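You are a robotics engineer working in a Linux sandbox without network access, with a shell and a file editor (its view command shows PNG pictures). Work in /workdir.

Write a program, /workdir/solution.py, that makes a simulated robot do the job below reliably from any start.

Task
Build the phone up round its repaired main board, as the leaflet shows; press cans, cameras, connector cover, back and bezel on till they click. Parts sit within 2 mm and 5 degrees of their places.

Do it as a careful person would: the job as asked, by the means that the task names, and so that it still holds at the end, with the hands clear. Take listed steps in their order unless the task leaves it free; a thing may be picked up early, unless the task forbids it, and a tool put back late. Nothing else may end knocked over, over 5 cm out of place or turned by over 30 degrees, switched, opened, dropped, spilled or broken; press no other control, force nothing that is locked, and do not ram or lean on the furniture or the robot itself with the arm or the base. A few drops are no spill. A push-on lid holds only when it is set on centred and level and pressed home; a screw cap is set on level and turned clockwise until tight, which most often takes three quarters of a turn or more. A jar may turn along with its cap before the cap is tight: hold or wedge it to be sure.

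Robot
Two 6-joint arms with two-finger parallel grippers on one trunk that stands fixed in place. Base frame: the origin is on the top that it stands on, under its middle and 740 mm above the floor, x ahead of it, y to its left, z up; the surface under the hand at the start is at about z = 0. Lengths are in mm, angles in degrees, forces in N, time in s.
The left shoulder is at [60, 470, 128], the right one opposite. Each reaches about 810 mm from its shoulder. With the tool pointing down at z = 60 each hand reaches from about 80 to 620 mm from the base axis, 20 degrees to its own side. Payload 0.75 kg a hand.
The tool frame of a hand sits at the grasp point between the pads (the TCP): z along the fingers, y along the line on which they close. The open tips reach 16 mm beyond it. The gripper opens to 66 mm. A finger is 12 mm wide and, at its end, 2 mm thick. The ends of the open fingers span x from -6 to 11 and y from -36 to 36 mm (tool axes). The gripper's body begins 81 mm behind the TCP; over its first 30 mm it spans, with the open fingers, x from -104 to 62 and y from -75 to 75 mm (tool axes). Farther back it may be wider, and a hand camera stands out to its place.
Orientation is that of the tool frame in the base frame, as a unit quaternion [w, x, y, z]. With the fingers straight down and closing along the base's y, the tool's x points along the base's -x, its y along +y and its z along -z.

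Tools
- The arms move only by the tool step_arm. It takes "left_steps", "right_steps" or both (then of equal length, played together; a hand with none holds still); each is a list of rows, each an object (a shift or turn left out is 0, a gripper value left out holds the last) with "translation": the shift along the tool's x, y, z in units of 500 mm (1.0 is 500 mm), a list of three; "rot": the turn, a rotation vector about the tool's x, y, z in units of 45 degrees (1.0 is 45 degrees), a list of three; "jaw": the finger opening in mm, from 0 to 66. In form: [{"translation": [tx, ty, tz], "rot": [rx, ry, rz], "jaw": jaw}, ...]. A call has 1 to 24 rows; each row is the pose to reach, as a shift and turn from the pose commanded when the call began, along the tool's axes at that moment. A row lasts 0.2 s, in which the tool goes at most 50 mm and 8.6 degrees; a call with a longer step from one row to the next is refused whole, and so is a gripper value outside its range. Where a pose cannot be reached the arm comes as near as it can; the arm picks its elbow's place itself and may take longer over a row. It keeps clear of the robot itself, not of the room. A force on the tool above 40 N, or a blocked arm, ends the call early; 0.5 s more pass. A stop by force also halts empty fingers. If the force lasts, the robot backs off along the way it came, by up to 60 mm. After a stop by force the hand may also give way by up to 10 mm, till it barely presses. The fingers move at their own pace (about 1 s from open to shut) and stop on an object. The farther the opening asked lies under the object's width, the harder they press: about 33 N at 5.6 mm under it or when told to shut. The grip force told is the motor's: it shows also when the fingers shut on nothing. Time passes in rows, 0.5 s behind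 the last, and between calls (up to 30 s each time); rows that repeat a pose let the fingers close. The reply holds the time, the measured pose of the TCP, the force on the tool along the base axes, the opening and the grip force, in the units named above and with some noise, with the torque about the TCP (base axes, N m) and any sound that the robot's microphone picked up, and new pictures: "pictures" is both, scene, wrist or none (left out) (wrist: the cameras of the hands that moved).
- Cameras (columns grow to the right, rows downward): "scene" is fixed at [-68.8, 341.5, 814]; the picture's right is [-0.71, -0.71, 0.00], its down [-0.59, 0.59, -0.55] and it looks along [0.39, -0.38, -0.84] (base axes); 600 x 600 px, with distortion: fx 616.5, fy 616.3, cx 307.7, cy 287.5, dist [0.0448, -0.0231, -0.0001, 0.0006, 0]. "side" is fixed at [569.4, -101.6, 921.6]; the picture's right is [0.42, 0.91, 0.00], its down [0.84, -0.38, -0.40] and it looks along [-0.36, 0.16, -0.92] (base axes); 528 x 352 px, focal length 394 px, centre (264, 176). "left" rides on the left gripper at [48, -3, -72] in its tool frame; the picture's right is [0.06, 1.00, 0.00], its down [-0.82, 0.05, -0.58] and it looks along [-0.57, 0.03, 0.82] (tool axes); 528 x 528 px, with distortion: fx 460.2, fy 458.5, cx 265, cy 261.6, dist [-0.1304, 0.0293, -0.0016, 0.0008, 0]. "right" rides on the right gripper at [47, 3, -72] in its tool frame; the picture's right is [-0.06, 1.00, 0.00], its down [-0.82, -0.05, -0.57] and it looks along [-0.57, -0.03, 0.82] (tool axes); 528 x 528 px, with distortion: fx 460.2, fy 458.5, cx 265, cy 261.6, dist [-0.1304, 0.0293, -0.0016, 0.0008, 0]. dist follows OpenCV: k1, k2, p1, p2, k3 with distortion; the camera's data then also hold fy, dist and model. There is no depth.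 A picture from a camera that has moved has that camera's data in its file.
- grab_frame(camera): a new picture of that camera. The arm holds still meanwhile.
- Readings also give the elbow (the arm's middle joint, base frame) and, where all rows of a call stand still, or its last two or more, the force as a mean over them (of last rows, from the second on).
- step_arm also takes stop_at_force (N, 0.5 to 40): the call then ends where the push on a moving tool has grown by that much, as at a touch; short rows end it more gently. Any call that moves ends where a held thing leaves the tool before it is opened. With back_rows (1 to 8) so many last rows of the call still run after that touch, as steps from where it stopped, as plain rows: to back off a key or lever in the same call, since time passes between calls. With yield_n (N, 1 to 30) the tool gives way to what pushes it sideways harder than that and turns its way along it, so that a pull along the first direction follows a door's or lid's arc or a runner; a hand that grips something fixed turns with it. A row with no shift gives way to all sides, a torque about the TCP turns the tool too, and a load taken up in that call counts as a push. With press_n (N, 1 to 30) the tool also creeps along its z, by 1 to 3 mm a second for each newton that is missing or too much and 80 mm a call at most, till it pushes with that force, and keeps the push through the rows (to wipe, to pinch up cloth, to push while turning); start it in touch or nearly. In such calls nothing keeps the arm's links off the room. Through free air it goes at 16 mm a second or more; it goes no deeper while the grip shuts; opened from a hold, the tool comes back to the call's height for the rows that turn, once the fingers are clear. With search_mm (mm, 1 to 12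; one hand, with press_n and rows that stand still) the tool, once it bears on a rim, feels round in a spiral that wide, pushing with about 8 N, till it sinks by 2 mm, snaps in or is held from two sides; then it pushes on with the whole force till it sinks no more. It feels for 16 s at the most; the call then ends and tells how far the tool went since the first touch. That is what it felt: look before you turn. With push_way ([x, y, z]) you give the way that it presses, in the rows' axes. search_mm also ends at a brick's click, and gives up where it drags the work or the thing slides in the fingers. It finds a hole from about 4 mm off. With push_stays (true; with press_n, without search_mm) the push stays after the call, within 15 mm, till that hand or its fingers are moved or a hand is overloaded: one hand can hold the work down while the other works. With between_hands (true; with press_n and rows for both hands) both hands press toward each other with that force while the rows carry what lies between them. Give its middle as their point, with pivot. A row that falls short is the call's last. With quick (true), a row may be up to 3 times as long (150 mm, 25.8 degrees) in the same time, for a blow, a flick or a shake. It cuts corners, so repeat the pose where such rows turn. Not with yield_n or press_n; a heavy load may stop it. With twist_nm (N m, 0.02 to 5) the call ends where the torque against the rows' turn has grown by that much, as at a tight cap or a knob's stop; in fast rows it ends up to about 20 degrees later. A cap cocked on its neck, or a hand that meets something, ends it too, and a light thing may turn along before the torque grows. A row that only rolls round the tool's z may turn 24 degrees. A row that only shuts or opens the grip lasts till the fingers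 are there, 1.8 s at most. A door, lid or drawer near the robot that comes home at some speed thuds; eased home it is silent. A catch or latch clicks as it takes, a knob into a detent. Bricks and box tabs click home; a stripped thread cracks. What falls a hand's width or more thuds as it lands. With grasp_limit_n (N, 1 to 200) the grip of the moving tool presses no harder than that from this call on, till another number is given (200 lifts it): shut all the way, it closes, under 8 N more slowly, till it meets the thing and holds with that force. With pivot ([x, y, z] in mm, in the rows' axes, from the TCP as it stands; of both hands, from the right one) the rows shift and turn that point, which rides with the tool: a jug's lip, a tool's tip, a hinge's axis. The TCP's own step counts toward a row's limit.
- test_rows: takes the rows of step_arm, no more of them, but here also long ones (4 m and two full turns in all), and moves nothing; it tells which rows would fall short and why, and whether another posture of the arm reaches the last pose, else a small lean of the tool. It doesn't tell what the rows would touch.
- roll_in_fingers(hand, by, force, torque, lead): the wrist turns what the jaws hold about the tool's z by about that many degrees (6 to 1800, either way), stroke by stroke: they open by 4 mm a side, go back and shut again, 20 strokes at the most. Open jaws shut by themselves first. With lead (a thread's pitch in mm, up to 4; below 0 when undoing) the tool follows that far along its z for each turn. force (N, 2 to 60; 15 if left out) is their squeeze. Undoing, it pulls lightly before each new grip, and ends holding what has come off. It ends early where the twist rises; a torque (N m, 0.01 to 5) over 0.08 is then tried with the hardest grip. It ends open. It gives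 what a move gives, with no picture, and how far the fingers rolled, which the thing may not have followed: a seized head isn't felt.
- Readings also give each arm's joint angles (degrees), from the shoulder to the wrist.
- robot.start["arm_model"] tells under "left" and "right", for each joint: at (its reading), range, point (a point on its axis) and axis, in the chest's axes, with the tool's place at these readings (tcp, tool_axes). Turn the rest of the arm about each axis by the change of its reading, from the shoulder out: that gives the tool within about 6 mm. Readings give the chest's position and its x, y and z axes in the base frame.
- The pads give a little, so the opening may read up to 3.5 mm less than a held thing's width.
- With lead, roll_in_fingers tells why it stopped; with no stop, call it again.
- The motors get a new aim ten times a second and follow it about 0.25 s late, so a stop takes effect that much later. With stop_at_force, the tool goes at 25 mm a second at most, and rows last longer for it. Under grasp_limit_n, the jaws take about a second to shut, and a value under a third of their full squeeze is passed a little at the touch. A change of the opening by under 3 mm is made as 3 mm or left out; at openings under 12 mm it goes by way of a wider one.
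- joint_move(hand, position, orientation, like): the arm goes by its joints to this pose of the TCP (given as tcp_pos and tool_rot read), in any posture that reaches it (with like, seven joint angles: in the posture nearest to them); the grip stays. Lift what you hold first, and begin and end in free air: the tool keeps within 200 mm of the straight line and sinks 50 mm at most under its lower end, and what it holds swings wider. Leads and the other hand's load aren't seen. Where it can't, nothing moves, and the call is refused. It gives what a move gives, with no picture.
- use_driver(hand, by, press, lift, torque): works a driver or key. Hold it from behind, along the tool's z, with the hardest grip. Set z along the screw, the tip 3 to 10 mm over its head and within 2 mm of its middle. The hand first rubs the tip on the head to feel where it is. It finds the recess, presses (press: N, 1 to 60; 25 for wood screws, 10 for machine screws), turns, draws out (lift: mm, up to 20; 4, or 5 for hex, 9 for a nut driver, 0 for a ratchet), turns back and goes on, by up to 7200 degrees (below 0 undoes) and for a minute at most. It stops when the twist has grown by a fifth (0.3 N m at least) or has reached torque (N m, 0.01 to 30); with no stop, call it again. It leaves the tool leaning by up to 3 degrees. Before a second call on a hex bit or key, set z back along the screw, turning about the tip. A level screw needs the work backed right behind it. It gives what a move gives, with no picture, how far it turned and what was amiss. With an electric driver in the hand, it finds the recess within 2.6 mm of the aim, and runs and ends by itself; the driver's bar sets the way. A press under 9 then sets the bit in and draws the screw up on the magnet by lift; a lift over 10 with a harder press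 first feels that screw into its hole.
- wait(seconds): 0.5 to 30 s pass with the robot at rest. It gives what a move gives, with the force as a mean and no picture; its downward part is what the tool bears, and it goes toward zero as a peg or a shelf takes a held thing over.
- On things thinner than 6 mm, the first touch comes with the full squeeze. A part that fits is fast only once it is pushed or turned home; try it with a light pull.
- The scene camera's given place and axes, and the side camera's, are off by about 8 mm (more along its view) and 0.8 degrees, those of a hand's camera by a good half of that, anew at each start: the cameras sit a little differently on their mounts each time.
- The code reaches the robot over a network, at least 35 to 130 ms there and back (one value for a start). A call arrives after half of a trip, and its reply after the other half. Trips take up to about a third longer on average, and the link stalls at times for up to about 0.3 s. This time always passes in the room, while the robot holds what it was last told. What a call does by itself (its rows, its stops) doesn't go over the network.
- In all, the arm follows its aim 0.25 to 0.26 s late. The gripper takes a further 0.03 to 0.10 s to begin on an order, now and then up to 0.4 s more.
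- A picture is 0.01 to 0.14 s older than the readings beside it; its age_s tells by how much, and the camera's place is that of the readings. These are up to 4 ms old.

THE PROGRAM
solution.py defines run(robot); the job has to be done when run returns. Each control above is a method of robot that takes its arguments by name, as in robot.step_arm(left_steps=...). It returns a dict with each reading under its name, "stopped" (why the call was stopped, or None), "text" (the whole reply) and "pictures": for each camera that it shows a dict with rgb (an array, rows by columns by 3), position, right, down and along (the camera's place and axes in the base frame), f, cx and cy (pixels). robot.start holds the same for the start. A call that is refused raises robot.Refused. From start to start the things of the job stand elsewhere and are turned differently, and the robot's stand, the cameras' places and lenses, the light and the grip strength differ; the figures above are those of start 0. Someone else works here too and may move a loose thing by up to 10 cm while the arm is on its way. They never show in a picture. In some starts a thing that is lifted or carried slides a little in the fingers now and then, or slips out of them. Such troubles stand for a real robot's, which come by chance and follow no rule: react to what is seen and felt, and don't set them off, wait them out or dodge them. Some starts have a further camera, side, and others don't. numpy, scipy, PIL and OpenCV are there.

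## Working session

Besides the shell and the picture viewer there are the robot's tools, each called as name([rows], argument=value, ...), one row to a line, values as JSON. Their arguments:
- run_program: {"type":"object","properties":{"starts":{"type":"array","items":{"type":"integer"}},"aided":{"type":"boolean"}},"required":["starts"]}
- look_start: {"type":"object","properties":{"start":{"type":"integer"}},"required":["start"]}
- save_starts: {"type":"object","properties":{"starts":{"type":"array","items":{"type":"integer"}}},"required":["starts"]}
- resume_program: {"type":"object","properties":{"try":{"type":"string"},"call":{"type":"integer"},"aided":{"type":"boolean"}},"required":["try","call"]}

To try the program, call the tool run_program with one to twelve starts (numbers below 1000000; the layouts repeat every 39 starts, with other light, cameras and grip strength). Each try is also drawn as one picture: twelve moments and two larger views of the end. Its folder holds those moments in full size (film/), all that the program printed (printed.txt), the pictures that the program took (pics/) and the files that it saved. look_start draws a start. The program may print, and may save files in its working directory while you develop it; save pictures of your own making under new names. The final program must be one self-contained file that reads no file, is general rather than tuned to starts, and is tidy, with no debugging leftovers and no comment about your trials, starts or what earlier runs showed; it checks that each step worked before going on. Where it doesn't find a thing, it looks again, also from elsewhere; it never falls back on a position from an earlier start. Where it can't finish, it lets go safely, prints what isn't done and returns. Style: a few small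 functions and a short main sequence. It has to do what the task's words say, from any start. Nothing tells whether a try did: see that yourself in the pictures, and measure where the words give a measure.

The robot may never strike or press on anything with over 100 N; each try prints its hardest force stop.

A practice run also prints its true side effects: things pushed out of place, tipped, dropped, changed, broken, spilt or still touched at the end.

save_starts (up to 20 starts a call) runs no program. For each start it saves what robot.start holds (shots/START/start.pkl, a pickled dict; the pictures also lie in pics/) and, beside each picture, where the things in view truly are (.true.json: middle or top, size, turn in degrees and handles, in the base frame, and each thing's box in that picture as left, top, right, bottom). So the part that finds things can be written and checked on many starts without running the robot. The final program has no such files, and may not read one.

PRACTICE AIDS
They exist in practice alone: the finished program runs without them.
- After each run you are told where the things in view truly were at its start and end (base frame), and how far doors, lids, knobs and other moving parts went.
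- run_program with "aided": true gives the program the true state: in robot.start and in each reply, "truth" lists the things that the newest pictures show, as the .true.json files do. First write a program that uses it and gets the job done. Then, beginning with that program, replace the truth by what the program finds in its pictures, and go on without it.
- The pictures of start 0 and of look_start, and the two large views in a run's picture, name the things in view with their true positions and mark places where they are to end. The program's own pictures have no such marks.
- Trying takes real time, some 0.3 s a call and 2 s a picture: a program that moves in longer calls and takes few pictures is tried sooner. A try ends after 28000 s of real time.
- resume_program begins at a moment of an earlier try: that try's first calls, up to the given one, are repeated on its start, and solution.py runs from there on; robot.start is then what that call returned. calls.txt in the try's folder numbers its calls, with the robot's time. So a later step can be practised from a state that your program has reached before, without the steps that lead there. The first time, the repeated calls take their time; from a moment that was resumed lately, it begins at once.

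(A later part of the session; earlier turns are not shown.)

```bash
cd /workdir; ls; wc -l src/*.py; cat mk.sh; cat src/00_head.py src/10_geom.py
```

```text
__pycache__
dev
mk.sh
pics
runs
shots
solution.py
src
src_v1
src_v2
src_v3
src_v4
src_v5
start0
   23 src/00_head.py
  116 src/10_geom.py
  261 src/30_vision.py
   74 src/35_models.py
   51 src/40_kin.py
  225 src/50_arm.py
  168 src/60_bench.py
  101 src/65_find.py
  320 src/70_parts.py
  112 src/80_main.py
 1451 total
#!/bin/bash
cd /workdir; cat src/[0-8]*.py dev/log.py dev/$1.py > solution.py; python3 -m py_compile solution.py && echo built
"""Builds the phone up part by part, with the hand cameras guiding every pick and every placing."""
import re
from contextlib import contextmanager, suppress
from dataclasses import dataclass
from itertools import product

import cv2
import numpy as np
from numpy.linalg import inv, norm, solve
from scipy import fft
from scipy.linalg import block_diag
from scipy.optimize import linprog
from scipy.spatial.transform import Rotation


class Trouble(Exception):
    """A step did not work."""


class Hopeless(Exception):
    """Trying again will not help."""


# ---------------------------------------------------------------- geometry (mm, degrees)


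def turn(axis, degrees):
    return cv2.Rodrigues(np.radians(degrees) * np.eye(3)["xyz".index(axis)])[0]


def pose(xyz=(0, 0, 0), rot=np.eye(3)):
    T = np.eye(4)
    T[:3, :3], T[:3, 3] = rot, xyz
    return T


def flat(x=0, y=0, z=0, yaw=0):
    return pose((x, y, z), turn("z", yaw))


def twist(v):
    """The pose of a shift and a rotation vector."""
    return pose(v[:3], cv2.Rodrigues(np.radians(v[3:]))[0])


def untwist(T):
    return np.r_[T[:3, 3], Rotation.from_matrix(T[:3, :3]).as_rotvec(degrees=True)]


def adjoint(T):
    """Turns a small twist of frame T into the same twist in T's parent."""
    A = block_diag(T[:3, :3], T[:3, :3])
    A[:3, 3:] = np.radians(np.cross(T[:3, 3], T[:3, :3].T).T)
    return A


def carry(T, points):
    return np.asarray(points) @ T[:3, :3].T + T[:3, 3]


def unit(v):
    return v / (norm(v, axis=-1, keepdims=True) + 1e-9)


def yaw_of(T):
    return np.degrees(np.arctan2(T[1, 0], T[0, 0]))


def tilt_of(T):
    return np.degrees(np.arccos(min(T[2, 2], 1)))


def level(T):
    """This pose, laid flat on the table."""
    return flat(*T[:2, 3], 0, yaw_of(T))


class World:
    """A tree of frames, with a Kalman filter over the errors of all their poses."""

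    def __init__(self):
        self.parent, self.nominal, self.error, self.slot = {}, {}, {}, {}
        self.cov = np.zeros((0, 0))

    def put(self, name, parent, T, spread):
        if name not in self.slot:
            self.slot[name] = slice(len(self.cov), len(self.cov) + 6)
            self.cov = np.pad(self.cov, (0, 6))
        self.parent[name], self.nominal[name], self.error[name] = parent, T, np.eye(4)
        self.cov[self.slot[name]] = self.cov[:, self.slot[name]] = 0
        self.loosen(name, spread)

    def move(self, name, parent, spread):
        """Hang a frame on another parent, where it is now."""
        change = np.eye(len(self.cov))
        change[self.slot[name]] = self.lever(name, parent)
        self.cov = change @ self.cov @ change.T
        self.nominal[name], self.error[name], self.parent[name] = self.at(name, parent), np.eye(4), parent
        self.loosen(name, spread)

    def loosen(self, name, spread):
        self.cov[self.slot[name], self.slot[name]] += np.diag(np.square(spread))

    def chain(self, name):
        """Each frame from the root down to this one, with its pose in the base frame."""
        if name is None:
            return [(None, np.eye(4))]
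        above = self.chain(self.parent[name])
        return above + [(name, above[-1][1] @ self.nominal[name] @ self.error[name])]

    def at(self, name, within=None):
        return inv(self.chain(within)[-1][1]) @ self.chain(name)[-1][1]

    def lever(self, name, within):
        """How the errors of all frames twist one frame as seen from another."""
        H, back = np.zeros((6, len(self.cov))), inv(self.at(name))
        for end, sign in (name, 1), (within, -1):
            for frame, T in self.chain(end)[1:]:
                H[:, self.slot[frame]] += sign * adjoint(back @ T)
        return H

    def doubt(self, name, within):
        H = self.lever(name, within)
        return H @ self.cov @ H.T + 1e-6 * np.eye(6)

    def correct(self, name, within, fit):
        """Take in where a picture showed one frame within another."""
        total = np.zeros(len(self.cov))
        for _ in range(3):
            H, miss = self.lever(name, within), untwist(inv(fit.pose) @ self.at(name, within))
            gain = self.cov @ H.T @ inv(np.eye(6) + fit.information @ H @ self.cov @ H.T)
            step = gain @ (fit.pull - fit.information @ (miss - H @ total)) - total
            total += step
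            for frame, slot in self.slot.items():
                self.error[frame] = self.error[frame] @ twist(step[slot])
        self.cov -= gain @ fit.information @ H @ self.cov
        self.cov = (self.cov + self.cov.T) / 2
```

```bash
cd /workdir; cat src/40_kin.py src/50_arm.py
```

```text
# ---------------------------------------------------------------- the arms

UPPER_ARM, FOREARM, HAND, CRANK = 305.9, 300, 199.8, 11.3
WIDE = 66.
SIGN = {"left": -1, "right": 1}
FLANGE = turn("y", 90)
DOWN = turn("y", 180)
LOWEST, HIGHEST = np.array([-170, -60, 21, -170, 8, -170]), np.array([170, 68, 165, 170, 123, 170])
STIFFNESS = np.array([250, 265, 227, 80, 80, 40])  # N m a radian
OFFSETS = [(.2, .2, 1.2), (.2, .7, .2), (.2, 1.5, .2), (3, .2, .2), (.2, 2.5, .2), (.2, .2, 3)]


def links(side, q):
    s = SIGN[side]
    return [pose((60, -470 * s, 128), turn("z", s * q[0])), pose(rot=turn("y", q[1] + CRANK - 90)),
            pose((UPPER_ARM, 0, 0), turn("y", q[2] - CRANK)), pose((FOREARM, 0, 0), turn("x", s * q[3])),
            pose(rot=turn("y", q[4])), pose((HAND, 0, 0), turn("x", s * q[5]) @ FLANGE)]


def forward(side, q):
    return np.linalg.multi_dot(links(side, q))


def backward(side, T):
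    """The joint angles for a pose of the tool."""
    s = SIGN[side]
    wrist = carry(T, (0, 0, -HAND)) - (60, -470 * s, 128)
    span = min(norm(wrist), UPPER_ARM + FOREARM - .01)
    heading, bend, up = np.degrees([
        np.arctan2(wrist[1], wrist[0]),
        np.arccos((span ** 2 - UPPER_ARM ** 2 - FOREARM ** 2) / (2 * UPPER_ARM * FOREARM)),
        np.arcsin(unit(wrist)[2]) + np.arccos((UPPER_ARM ** 2 + span ** 2 - FOREARM ** 2) / (2 * UPPER_ARM * span))])
    hand = (turn("z", heading) @ turn("y", bend - up)).T @ T[:3, :3] @ FLANGE.T
    a, b, c = Rotation.from_matrix(hand).as_euler("XYX", degrees=True)
    return np.array([s * heading, 90 - CRANK - up, bend + CRANK, s * a, b, s * c])



def sag(q):
    """How far the arm's weight bends each joint."""
    upper, fore = np.sin(np.radians([q[1] + CRANK, q[1] + q[2]]))
    return np.array([0, 1.13 * upper + .8 * fore, .33 * fore, 0, .08, 0])


def band(q):
    """How far each joint's friction lets it trail its aim."""
    return np.array([.14, .45 + .45 * sag(q)[1], .33, .17, .28, .16])


# A finger's outline near its tip, from the middle of the tip's edge: far side, tip, near side.
FINGER = np.array([[(-5.9, .2, -2.4), (-24.5, 5.4, -53)], [(3.4, 0, 0), (-3.4, -.1, 0)],
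                   [(9.6, 12.25, -23.85), (5.3, 2.5, -1.9)]])
FINGER_HULL = np.array([(-5.6, -.6, .6), (5.5, -.6, .6), (5.5, 2.2, .6), (-30, 6, -64), (15.5, 23, -48),
                        (-30, 70, -64), (15.5, 70, -48)])
TIPS = pose((3, 0, 17.3))
FINE, IDLE = [0, 2, 4], [1, 3, 5]
PARKED = backward("left", pose((250, 380, 217), DOWN))


class Arm:
    """Moves the fingertips to true poses, by a model of the arm that the pictures keep correcting."""

    def __init__(self, robot, world, side):
        self.robot, self.world, self.side = robot, world, side
        self.shoulder = links(side, np.zeros(6))[0][:2, 3]
        self.joints = [f"{side} joint {k}" for k in range(6)]
        self.tool, self.tips, self.camera = f"{side} tool", f"{side} tips", f"{side} camera"
        world.put(side, None, np.eye(4), (2, 2, 2, .3, .3, .3))
        for joint, parent, offset in zip(self.joints, [side] + self.joints, OFFSETS):
            world.put(joint, parent, np.eye(4), (1, 1, 1, *offset))
        self.q, self.clicks = None, 0
        self.take(robot.start)
        self.aim, self.ordered, self.jaw = self.q, self.order(self.q), self.opening
        view = View(robot.start["pictures"][side])
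        world.put(self.camera, self.tool, inv(forward(side, self.q)) @ view.given, (3.3, 3.3, 6, .4, .4, .4))
        world.put(self.tips, self.tool, TIPS, (1, .3, 1.5, .1, .2, .1))
        self.see_fingers(view)

    def note(self, tool):
        """Note a reading of the tool's pose."""
        q = backward(self.side, tool)
        moved, self.q = np.zeros(6) if self.q is None else np.abs(q - self.q), q
        for joint, link, offset, way in zip(self.joints, links(self.side, q), OFFSETS, moved):
            self.world.nominal[joint] = link
            self.world.loosen(joint, np.r_[0, 0, 0, np.greater(offset, .2) * .008 * way ** .5])
        self.world.put(self.tool, self.joints[-1], np.eye(4), (.1, .1, .1, .05, .05, .05))

    def take(self, reply):
        turned = Rotation.from_quat(reply[self.side + "_tool_rot"], scalar_first=True).as_matrix()
        self.note(pose(reply[self.side + "_tcp_pos"], turned))
        self.reply, self.opening = reply, reply[self.side + "_opening"]
        for sound in re.findall("snap|click|pop", " ".join(re.findall("heard.*", reply.get("text", "")))):
            self.clicks += -1 if sound == "pop" else 1

    def picture(self):
        self.play([self.aim], pictures="wrist")
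        return View(self.reply["pictures"][self.side])

    def see(self):
        """A picture from this hand, with the fingers blanked out."""
        view = self.picture()
        for hull in self.both(FINGER_HULL):
            uv = view.pixels(carry(self.world.at(self.tips, self.camera), hull))
            cv2.fillConvexPoly(view.clear, cv2.convexHull(uv.astype(np.int32)), 0)
        return view

    def both(self, points, opening=None):
        """Points of one finger, for both fingers."""
        moved = points + (0, (self.opening if opening is None else opening) / 2, 0)
        return np.array([moved, moved * (1, -1, 1)])

    def see_fingers(self, view):
        """Learn where the fingers are before the camera. Tells whether they stood out from the ground well enough."""
        T = self.world.at(self.tips, self.camera)
        one, other = carry(T, self.both(FINGER))
        start, end = np.r_[one, other[:, ::-1]].transpose(1, 0, 2)
        points = np.linspace(start, end, 14).reshape(-1, 3)
        aside = view.aside(points, np.tile(end - start, (14, 1)))
        fit = Edges(view, T, points, aside, np.full(points.shape, 40.)).fit(T, self.world.doubt(self.tips, self.camera))
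        if fit.share > .72:
            self.world.correct(self.tips, self.camera, fit)
        return fit.share > .72

    def reached(self, q):
        """Where the tips truly are at these joint readings."""
        T = self.world.at(self.side)
        for joint, link in zip(self.joints, links(self.side, q)):
            T = T @ link @ self.world.error[joint]
        return T @ self.world.at(self.tips, self.joints[-1])

    def angles(self, goal):
        """The joint readings at which the tips truly have this pose, or None if it is out of reach."""
        q = plain = backward(self.side, goal @ inv(TIPS))
        for _ in range(4):
            q = q + plain - backward(self.side, self.reached(q) @ inv(TIPS))
        good = (q > LOWEST).all() and (q < HIGHEST).all() and norm((self.reached(q) - goal)[:3, 3]) < .3
        return q if good else None

    def order(self, aim):
        """The pose to command for the joints to rest at these angles."""
        return forward(self.side, aim - sag(aim))

    def arrive(self, aim, reply):
        self.take(reply)
        self.aim = self.q if reply["stopped"] else aim
        self.ordered = self.order(self.aim)
        if reply["stopped"]:
            raise Trouble(reply["stopped"].split(";")[0])

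    def swing(self, aim):
        """Go to these joint angles through free air; this also fixes the pose from which later rows count."""
        T = self.order(aim)
        self.arrive(aim, self.robot.joint_move(
            hand=self.side, position=list(T[:3, 3]), like=list(np.insert(aim, 2, 0)),
            orientation=list(Rotation.from_matrix(T[:3, :3]).as_quat(scalar_first=True))))

    def play(self, stations, pace=20, **options):
        """Aim the joints at each set of angles in turn, in rows of at most pace mm."""
        path, jaw = [], float(min(self.jaw, WIDE))
        for start, end in zip([self.aim] + stations, stations):
            way = gap(forward(self.side, start), forward(self.side, end))
            path += list(np.linspace(start, end, int(max(norm(way[:3]) / pace, norm(way[3:]) / 7)) + 2)[1:])
        for aims in (path[k:k + 24] for k in range(0, len(path), 24)):
            steps = [untwist(inv(self.ordered) @ self.order(q)) for q in aims]
            rows = [{"translation": list(v[:3] / 500), "rot": list(v[3:] / 45), "jaw": jaw} for v in steps]
            self.arrive(aims[-1], self.robot.step_arm(**{self.side + "_steps": rows}, **options))

    def must_reach(self, goal):
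        q = self.angles(goal)
        if q is None:
            raise Trouble(f"the {self.side} hand cannot reach there")
        return q

    def lead(self, way, gain=6):
        """How far beyond its goal each joint is aimed, to get there against its friction."""
        return np.clip(gain * way, -.9 * band(self.q), .9 * band(self.q))

    def go(self, *goals, pace=10):
        """Move the tips in straight lines through these poses; they stop within a few millimetres of the last."""
        here, q, stations = self.world.at(self.tips), self.q, []
        for goal in goals:
            way = gap(here, goal)
            count = int(max(norm(way[:3]), 2 * norm(way[3:])) / 35) + 1
            for k in range(1, count + 1):
                before, q = q, self.must_reach(shifted(here, way * k / count))
                lead = self.lead((q - before) * count)
                stations += [before + lead, q + lead] if k == 1 else [q + lead]
            here = goal
        self.play(stations + [stations[-1], q], pace)

    def settle(self, goal, across=.25, height=.4, spin=.4, point=(0, 0, 0)):
        """Ease the tips, or a point they carry, to a pose close by. A fixed commanded orientation keeps the wrist quiet."""
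        def missing():
            return carry(goal, point) - carry(self.world.at(self.tips), point)

        def near(slack):
            return norm(missing()[:2]) < across * slack and abs(missing()[2]) < height * slack

        for _ in range(6):
            if norm(missing()) < 3 and abs(gap(self.world.at(self.tips), goal)[5]) < spin:
                break
            self.go(goal, pace=5)
        rest, lever, even = self.aim, self.lever(), np.eye(6)[:, FINE]
        turns = lever[3:] @ (np.eye(6) - sag_slope(self.q))
        even[IDLE] = -solve(turns[:, IDLE], turns[:, FINE])
        for k in range(20):
            blocked = (np.abs(rest - self.q) > band(self.q) + .45)[FINE].any()
            if blocked or near(1 + max(k - 8, 0) / 6):
                break
            miss = missing()
            miss[2] -= np.clip(miss[2], -height / 2, height / 2)
            need = np.zeros(6)
            need[FINE] = solve(lever[:3, FINE], miss)
            rest = self.slack(rest + even @ (.6 * need[FINE]))
            self.play([self.slack(rest + even @ self.lead(need, 3)[FINE])] * 2)
        self.aim = (rest + self.q) / 2 if blocked else rest

    def slack(self, aim):
        """This aim, with the shoulder's kept within its friction, as it would break loose with a jerk."""
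        return np.r_[aim[0], np.clip(aim[1], *self.q[1] + np.array([-.6, .8]) * band(self.q)[1]), aim[2:]]

    def push(self, q, force):
        """Bend the joints so that the tips, which touch something at these readings, push on it with this force."""
        bend = np.degrees(force @ np.degrees(self.lever()[:3]) / 1000 / STIFFNESS)
        self.play([q + bend + self.lead(bend, 1)] * 2, 3)

    def rub(self, way):
        """Creep this way with the tips, bearing lightly on what lies under them."""
        q, start, shift = self.q, self.world.at(self.tips), np.zeros(3)
        joints = np.eye(6)[:, FINE] @ inv(self.lever()[:3, FINE])
        for _ in range(int(10 + norm(way))):
            self.push(q + joints @ shift, np.array([0, 0, -4]))
            moved = gap(start, self.world.at(self.tips))
            miss = way[:2] - moved[:2]
            if norm(miss) < .4:
                break
            shift = np.r_[shift[:2] + unit(miss) * min(.6 * norm(miss) + .2, 2), moved[2]]

    def withdraw(self):
        """Rise clear of the work, whatever came before."""
        here = self.world.at(self.tips)
        inward = unit(self.shoulder - here[:2, 3])
        clear = flat(*inward * 15, max(80 - here[2, 3], 0)) @ here
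        self.play([self.q + backward(self.side, goal @ inv(TIPS)) - backward(self.side, here @ inv(TIPS))
                   for goal in (flat(z=min(20, (clear - here)[2, 3])) @ here, clear)], 8)
        self.swing(self.aim)

    def park(self):
        if self.aim is not PARKED:
            self.withdraw()
            self.swing(PARKED)

    def lever(self):
        """How a degree of each joint moves the tips."""
        here = self.reached(self.q)
        return np.stack([gap(here, self.reached(self.q + e / 100)) * 100 for e in np.eye(6)], 1)

    def grip(self, jaw, rows=3, **options):
        self.jaw = jaw
        self.play([self.aim] * rows, **options)


def sag_slope(q):
    return np.stack([sag(q + e) - sag(q) for e in np.eye(6)], 1)


def gap(here, there):
    """The shift and the turn from one pose to another, in the base's axes."""
    return np.r_[(there - here)[:3, 3], untwist(there @ inv(here))[3:]]


def shifted(here, way):
    """The pose that lies this gap away."""
    return pose(here[:3, 3] + way[:3], twist(way)[:3, :3] @ here[:3, :3])
```

```bash
cd /workdir; cat src/70_parts.py src/80_main.py
```

```text
# ---------------------------------------------------------------- choosing a grip


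@dataclass
class Part:
    name: str
    host: str
    seat: tuple  # where its underside belongs on the host
    across: bool = False  # the fingers close along its x, else along its y
    clicks: bool = False
    slides: bool = False  # it goes in from the side
    hold: tuple = (0, 0)
    depth: float = 4  # how far below its top the fingers reach
    squeeze: float = 10
    sure: float = SURE  # more, if something else on the bench looks much like it

    @property
    def side(self):
        return "left" if self.name in RESTS["left"][1] else "right"

    @property
    def body(self):
        return BODIES[self.name]

    @property
    def home(self):
        return self.host, pose(self.seat)

    @property
    def rest(self):
        return self.side + " mat", flat(*RESTS[self.side][1][self.name][:2], REST_TOP)


PARTS = [
    Part("main board", "frame", (0, 41.3, 25.1)),
    Part("large can", "main board", (1, 5, 1.5), clicks=True),
    Part("small can", "main board", (20, -4, 1.5), clicks=True),
    Part("large camera", "main board", (-19, 8.9, 1.6), clicks=True),
    Part("small camera", "main board", (-19, -8.1, 1.6), clicks=True),
    Part("connector cover", "main board", (1, -13.5, 1.5), across=True, clicks=True),
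    Part("coin motor", "frame", (-17, -42.1, 25.1)),
    Part("earpiece", "frame", (0, 66.8, 25.1), across=True, hold=(0, -1)),
    Part("charging board", "frame", (12.1, -61, 25.1)),
    Part("loudspeaker", "frame", (-17.4, -61, 25.1)),
    Part("battery", "frame", (0, -6.4, 25.1), depth=6, squeeze=25),
    Part("coil plate", "battery", (0, 0, 4.1), depth=7.5),
    Part("SIM carrier", "frame", (19.3, -42.2, 25.1), slides=True, hold=(14.3, 0), depth=5, sure=.7),
    Part("back", "frame", (0, 0, 31.2), across=True, clicks=True, depth=7.5),
    Part("bezel", "back", (-19, 41.8, 1), across=True, clicks=True)]
FINGER_SKIN = np.array([(x, y, -h) for h in (0, .7, 1.5, 3, 5, 8, 13, 20, 30)
                        for x in np.linspace(-5.3 - .37 * h, 5.2 + .2 * h, 12)
                        for y in np.linspace(.1 * h - .2, 1.9 + .445 * h, 4)])
PALM = np.array([(x, y, -98) for x in (-107, 60) for y in (-75, 75)])


def above(T, height):
    return flat(z=height) @ T


def grip_on(body, hold, depth, yaw, lean):
    """The tips' pose on a body, with the middle of what they touch at the hold."""
    rot = facing(yaw, -lean)
    downhill = rot[:, 0] * (-1 if rot[2, 0] > 0 else 1)
    touch = min(10, depth / (1e-6 - downhill[2]))
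    return pose((*(hold - downhill[:2] * (5 - touch / 2)), body.tops[1] - depth - 5 * downhill[2]), rot)


def width_in(body, grip):
    """How wide the body is where the fingers close on it."""
    points = carry(inv(grip), body.points)
    return np.ptp(points[np.abs(points[:, 0]) < 6.5, 1])


def headroom(bench, arm, part, tips, openings):
    """How far this pose of the tips must be raised for the hand to clear all but the part."""
    skin = np.vstack([PALM, *(finger for opening in openings for finger in arm.both(FINGER_SKIN, opening))])
    return bench.sunk(carry(tips, skin), part.name).max()


def reaches(arm, elbow, *goals):
    """Whether the tips can go to these poses and rise from them, with the elbow bent by so much and the wrist free."""
    postures = (arm.angles(above(T, height)) for T in goals for height in (0, 30))
    return all(q is not None and q[2] > elbow and abs(q[5]) < HIGHEST[5] - 8 for q in postures)


def try_grip(bench, arm, part, goal, hold, yaw, least):
    """The most upright grip of this kind that takes the part to a goal, and the depth that it lacks for want of room."""
    here, there = bench.world.at(part.name), bench.world.at(goal[0]) @ goal[1]
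    for lean in range(least, 45, 4):
        grip = grip_on(part.body, hold, part.depth, yaw, lean)
        width = width_in(part.body, grip)
        if width < WIDE - 4 and reaches(arm, 50 - lean / 2, here @ grip, there @ grip):
            lack = max(headroom(bench, arm, part, here @ grip, (width, width + 3, min(width + 6, WIDE))), 0)
            return above(grip, lack), lack
    return None, np.inf


def choose_grip(bench, part):
    """An arm, a grip and where to take the part: its seat if that can be done, else its rest."""
    usual = 90 if part.across else 90 + 90 * SIGN[part.side]
    grip, lack = try_grip(bench, bench.arms[part.side], part, part.home, part.hold, usual, 20 * part.slides)
    if lack < .3:
        return bench.arms[part.side], grip, part.home
    choices, goals = [], [part.rest] if part.slides else [part.home, part.rest]
    for arm, goal, turned, aside in product(bench.arms.values(), goals, (0, 180, 90, 270), (0, -.4, .4, -.75, .75)):
        hold = aside * (part.body.half - 1) * turn("z", usual + turned)[:2, 0]
        grip, lack = try_grip(bench, arm, part, goal, hold, usual + turned, 0)
        depth, kind = part.depth - lack, (part.name, turned % 180, *hold.round())
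        if depth > .5:
            fall = headroom(bench, arm, part, bench.world.at(goal[0]) @ goal[1] @ grip, [width_in(part.body, grip) + 2])
            cost = max(fall - depth, -3) / 3 + (180 - tilt_of(grip)) / 40 + 2 * (goal[0] != part.host) + turned / 900
            choices.append((min(depth, 3) - 2 * aside ** 2 - cost - bench.tried.count(kind) / 2, (kind, arm, grip, goal)))
    if not choices:
        raise Trouble(f"the {part.name} cannot be gripped where it lies")
    kind, *choice = best_of(choices)
    bench.tried.append(kind)
    return choice


# ---------------------------------------------------------------- picking, placing and pressing

CRUISE = 44
WALL, NOSE = 31.75, -12.6  # the frame's side with the SIM slot, and the carrier's inner end
# The way of the SIM carrier into its slot: how far out from its seat, and how far above it.
SLOT_WAY = (28, 1), (26.5, .8), (25.3, .7), (23.8, .6), (22.2, .2), (20.4, .1), (18.4, .1), (16.4, .1)


def travel(arm, goal):
    """Up, across and down to a pose; the hand turns the way that its wrist allows."""
    up, over = (above(T, max(CRUISE - T[2, 3], 0)) for T in (arm.world.at(arm.tips), goal))
    halfway = pose((up + over)[:3, 3] / 2, arm.reached((arm.q + arm.must_reach(over)) / 2)[:3, :3])
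    arm.go(up, halfway, over, goal, pace=20)


def rise(arm, height):
    arm.go(above(arm.world.at(arm.tips), height), pace=8)


def pick(bench, part, grip):
    world, arm, name = bench.world, bench.arm, part.name
    ground, width = bench.under(name), width_in(part.body, grip)

    def goal(height=0):
        return world.at(name) @ above(grip, height)
    arm.jaw = spread = width + (10 if headroom(bench, arm, part, goal(), (width + 8, width + 10)) < 0 else 6)
    travel(arm, goal(30))
    bench.check(name, (1.5, 1.5, 0, 0, 0, 2.5))
    arm.go(goal(11))
    bench.check(name, (.4, .4, 0, 0, 0, 1))
    arm.settle(goal(part.depth + 1), .7, 1, 1)
    for _ in range(3):
        arm.settle(goal(), .6, .4, 1)
        bench.check(name, (.3, .3, 0, 0, 0, .7))
        arm.settle(goal(), .4, .25, 1)
        if pinch(bench, part, grip):
            world.move(name, arm.tips, (.1, .1, .1, .5, .5, .3))
            rise(arm, 28)
            bench.look(*ground)
            return
        arm.grip(spread)
    raise Trouble(f"the {name} was not gripped")


def pinch(bench, part, grip):
    """Shut the fingers on a part, which centres it between them. Tells whether they hold it as meant."""
    world, arm, name = bench.world, bench.arm, part.name
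    before, closing = world.at(arm.tips, name), np.abs(grip[:2, 1])
    arm.grip(0, 6, grasp_limit_n=part.squeeze)
    jolt, miss = (gap(T, world.at(arm.tips, name))[:3] for T in (before, grip))
    good = abs(miss[2]) < 1.2 and norm(miss[:2]) < 1.5 and abs(arm.opening - width_in(part.body, grip)) < 2.2
    world.loosen(name, (*(closing + .15 + np.abs(jolt[:2])), .05, .3, .3, 1.5))
    if good:
        world.correct(name, arm.tips, Fit(inv(grip), 1, None, np.diag([*100 * closing, 0, 0, 0, 4]), np.zeros(6)))
    bench.look(*bench.under(name))
    return good


def place(bench, part, host, seat):
    """Let the part go just above its seat, as low as the fingers have room for."""
    world, arm, name = bench.world, bench.arm, part.name
    ground, loose = bench.under(host), arm.opening + 3.3

    def goal(height):
        seated = world.at(host) @ seat @ world.at(arm.tips, name)
        return above(seated, max(headroom(bench, arm, part, seated, (loose - 3, loose)) + .5, 1.2) + height)
    travel(arm, goal(16))
    for below in ground[1:]:
        world.loosen(below, STIRRED)
    if not bench.look(*ground, name).keys() & ground and host == part.host:
        raise Trouble(f"the {host} is not where it should be")
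    arm.go(goal(7))
    for height, across, within in (1, .6, 1), (0, .25, .4), (0, .25, .4):
        bench.look(*ground, name)
        arm.settle(goal(height), across, within)
    arm.grip(loose)
    world.put(name, host, seat, np.zeros(6))
    rise(arm, 25)
    arm.grip(WIDE)
    bench.check(name, (1, 1, .7, 1.5, 1.5, 2.5))


def poke(arm, point):
    """The pose of the shut tips on this point: flat on it, unless the arm would be at full stretch."""
    out = point[:2] - arm.shoulder
    for lean in range(0, 41, 2):
        rot = facing(np.degrees(np.arctan2(out[1], out[0])), -lean)
        touch = pose(point - min(1 + .75 * lean, 4) * rot[:, 0], rot)
        if reaches(arm, 42 - 10 * (lean > 2), touch):
            break
    return touch


@contextmanager
def tips_on(bench, part, spread):
    """Bring the shut tips down on the part's middle; afterwards rise, and note a click or see where the part lies."""
    world, name = bench.world, part.name
    arm = bench.use(bench.nearest(world.at(name)[:3, 3]))

    def touch(height):
        return above(poke(arm, carry(world.at(name), (0, 0, part.body.tops.max()))), height)
    arm.jaw, heard = WIDE, arm.clicks
    travel(arm, touch(22))
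    bench.check(name, STIRRED)
    arm.go(touch(12))
    bench.look(*bench.under(name))
    arm.grip(0, 6)
    arm.settle(touch(3), .7, 1, 2)
    arm.settle(touch(.7), .4, .4, 2)
    try:
        yield arm
        arm.push(arm.q, np.zeros(3))
        arm.go(touch(25), pace=8)
    finally:
        if arm.clicks > heard and part.clicks:
            bench.fast.add(name)
            world.put(name, *part.home, STIRRED)
    arm.grip(WIDE)
    if name not in bench.fast:
        bench.check(name, spread)


def press(bench, part):
    """Push on the part, harder and harder, till it clicks."""
    with tips_on(bench, part, (.7, .7, .5, 1.5, 1.5, 1.5)) as arm:
        q, heard = arm.q, arm.clicks
        for force in range(4, 33, 4):
            arm.push(q, np.array([0, 0, -force]))
            if arm.clicks > heard or norm(arm.reply[arm.side + "_force"]) > 33:
                break


def drag(bench, part):
    """Slide a plate to its seat under the fingertips, as its edges are too low to be gripped there."""
    world = bench.world
    with tips_on(bench, part, (1.5, 1.5, 1, 2, 2, 2)) as arm:
        arm.rub(gap(world.at(part.name), world.at(part.host) @ pose(part.seat))[:2])
        world.put(part.name, part.host, flat(*part.seat, offset(world, part)[5]), np.zeros(6))


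def slide_in(bench, part):
    """Feed the SIM carrier into its slot, till it stays there by itself."""
    world, arm, name = bench.world, bench.arm, part.name
    dipped = twist(np.array([0, 0, 0, -1.2, -5, 0]))  # only its inner end may touch, or it would tip the frame

    def goal(out, up):
        return (world.at("frame") @ flat(out, 0, up) @ pose(part.seat) @ flat(NOSE) @ dipped @ flat(-NOSE)
                @ world.at(arm.tips, name))
    travel(arm, goal(35, 20))
    world.loosen("frame", STIRRED)
    bench.look("jig", "frame", name)
    arm.go(goal(31, 4))
    bench.look("jig", "frame", name)
    try:
        for out, up in SLOT_WAY:
            arm.settle(goal(out, up), .4, .3, .8 if out > 26 else 9, carry(world.at(name, arm.tips), (NOSE, 0, 0)))
            world.loosen(name, (.05, .05, .1, .1, .5, .1))
            world.loosen("frame", np.multiply((.1, .1, .05, .05, .05, .1), out < 25))
            if len(bench.look("jig", "frame", name).keys() - {"jig"}) < 2 or offset(world, part)[0] > out + 2.5:
                raise Trouble("it does not go into its slot")
    except Trouble:
        if offset(world, part)[0] > 19:  # farther in, it can be let go and pushed on
            arm.go(shifted(world.at(arm.tips), np.r_[14 * world.at("frame")[:3, 0], 0, 0, 0]), pace=4)
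            raise
    arm.grip(arm.opening + 7.5)
    world.move(name, "frame", np.zeros(6))
    arm.go(shifted(world.at(arm.tips), np.r_[12 * world.at("frame")[:3, 0], 0, 0, 0]))
    bench.check(name, (1, .3, 1.5, 1.5, 7, 1))


def push_in(bench, part):
    """Push the SIM carrier home by shutting the fingers astride the frame's side; they move truer than the arm."""
    world, arm, name = bench.world, bench.use(bench.arms[part.side]), part.name
    line = pose((WALL, part.seat[1], 25.7), turn("y", 8))  # the outer tip's way: it rises, as the carrier's end must
    start = offset(world, part)[0]

    def astride(height):
        return above(world.at("frame") @ line @ pose((max(start, 14) + 3 - WIDE / 2, 0, 0), facing(90)), height)

    def middle():
        return (inv(line) @ world.at(arm.tips, "frame"))[0, 3]

    def check():
        bench.check("frame" if hidden(world, part) else name, (.6, .3, .4, .5, 1.5, .7))
    arm.jaw = WIDE
    travel(arm, astride(20))
    check()
    arm.go(astride(8))
    for height in 4, 0, 0:
        bench.look("jig", "frame")
        arm.settle(astride(height), .4, .3, 1)
    for out in min(start, 7), .3:
        arm.grip(2 * (out - middle()), 5)
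        world.put(name, "frame", flat(out) @ pose(part.seat), STIRRED)
        check()
    if middle() + arm.opening / 2 < 1.3:
        bench.fast.add(name)
    arm.grip(WIDE)
    rise(arm, 20)


# ---------------------------------------------------------------- the job


def offset(world, part):
    """How far the part is from its seat."""
    return untwist(inv(pose(part.seat)) @ world.at(part.name, part.host))


def seated(world, part):
    """Whether the part lies in its place, or so that a push will take it there."""
    off = np.abs(offset(world, part))
    if part.slides:
        return (off < (20, 2, 2, 10, 10, 10)).all()
    return norm(off[:2]) < 1.6 and off[2] < (2.7 if part.clicks else 1.2) and off[3:].max() < (6 if part.clicks else 3.5)


def hidden(world, part):
    """Whether the part is so far in its slot that it no longer shows."""
    return part.slides and seated(world, part) and offset(world, part)[0] < 5


def done(bench, part):
    return part.name in bench.fast if part.clicks or part.slides else seated(bench.world, part)


def fetch(bench, part):
    """Pick the part up and bring it to its seat, or first to its rest for a better grip."""
    arm, grip, (host, seat) = choose_grip(bench, part)
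    bench.use(arm)
    pick(bench, part, grip)
    if part.slides and host == part.host:
        slide_in(bench, part)
    else:
        place(bench, part, host, seat)


def next_step(bench, part, taken):
    """The step that the part's place calls for; if that has not helped three times running, it is fetched anew."""
    off = offset(bench.world, part)
    if seated(bench.world, part):
        step = push_in if part.slides else press
    elif part.body.tops.max() < 1.2 and 1 < norm(off[:2]) < 15 and off[2] > -.8 and np.abs(off[3:]).max() < 6:
        step = drag
    else:
        step = fetch
    return fetch if taken[-3:] == [step] * 3 and not part.slides else step


def free_hand(bench, part):
    """Get clear of the work, and lay the part down if the hand still has it."""
    world, arm, name = bench.world, bench.arm, part.name
    taken, last = world.parent[name] == arm.tips, world.at(name)
    if not taken and arm.opening > 3:
        arm.grip(arm.opening + 4)
    arm.withdraw()
    if taken and arm.opening < 3:
        world.put(name, None, last, np.zeros(6))
    elif taken:
        host, seat = part.rest if arm.side == part.side else part.home
        world.loosen(name, (.5, .5, 1, 3, 3, 2))
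        bench.recheck(bench.under(host)[0])
        place(bench, part, host, seat)
    arm.grip(WIDE)


def recover(bench, part):
    """Free the hand and see anew where things are."""
    free_hand(bench, part)
    bench.recheck("jig")
    bench.world.loosen("frame", (.7, .7, 0, 0, 0, .7))
    for _ in bench.vantages(bench.world.at("frame")[:3, 3] + (0, 0, 25), 190):
        if "frame" not in bench.look("jig", "frame"):
            bench.world.loosen("frame", (2, 2, 2, 1.5, 1.5, 2))
    if part.name not in bench.fast and not hidden(bench.world, part):
        bench.use(bench.arms[part.side])
        bench.recheck(part.side + " mat")
        find(bench, part)


def install(bench, part):
    taken, astray = [], False
    for _ in range(16):
        try:
            if astray:
                recover(bench, part)
            astray = False
            if not done(bench, part):
                taken.append(next_step(bench, part, taken))
                taken[-1](bench, part)
            if done(bench, part):
                return
        except (Trouble, bench.robot.Refused) as trouble:
            print(f"{part.name}: {trouble}")
            astray = True
    free_hand(bench, part)
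    raise Hopeless(f"the {part.name} would not go in")


def run(robot):
    bench, todo = Bench(robot), list(PARTS)
    try:
        bench.get_to_know()
        while todo:
            install(bench, todo[0])
            todo.pop(0)
        print("The phone is built up.")
    except (Trouble, Hopeless, robot.Refused) as reason:
        print(f"Not done, as {reason}:", ", ".join(part.name for part in todo))
    with suppress(Trouble, robot.Refused):
        bench.arm.park()
```

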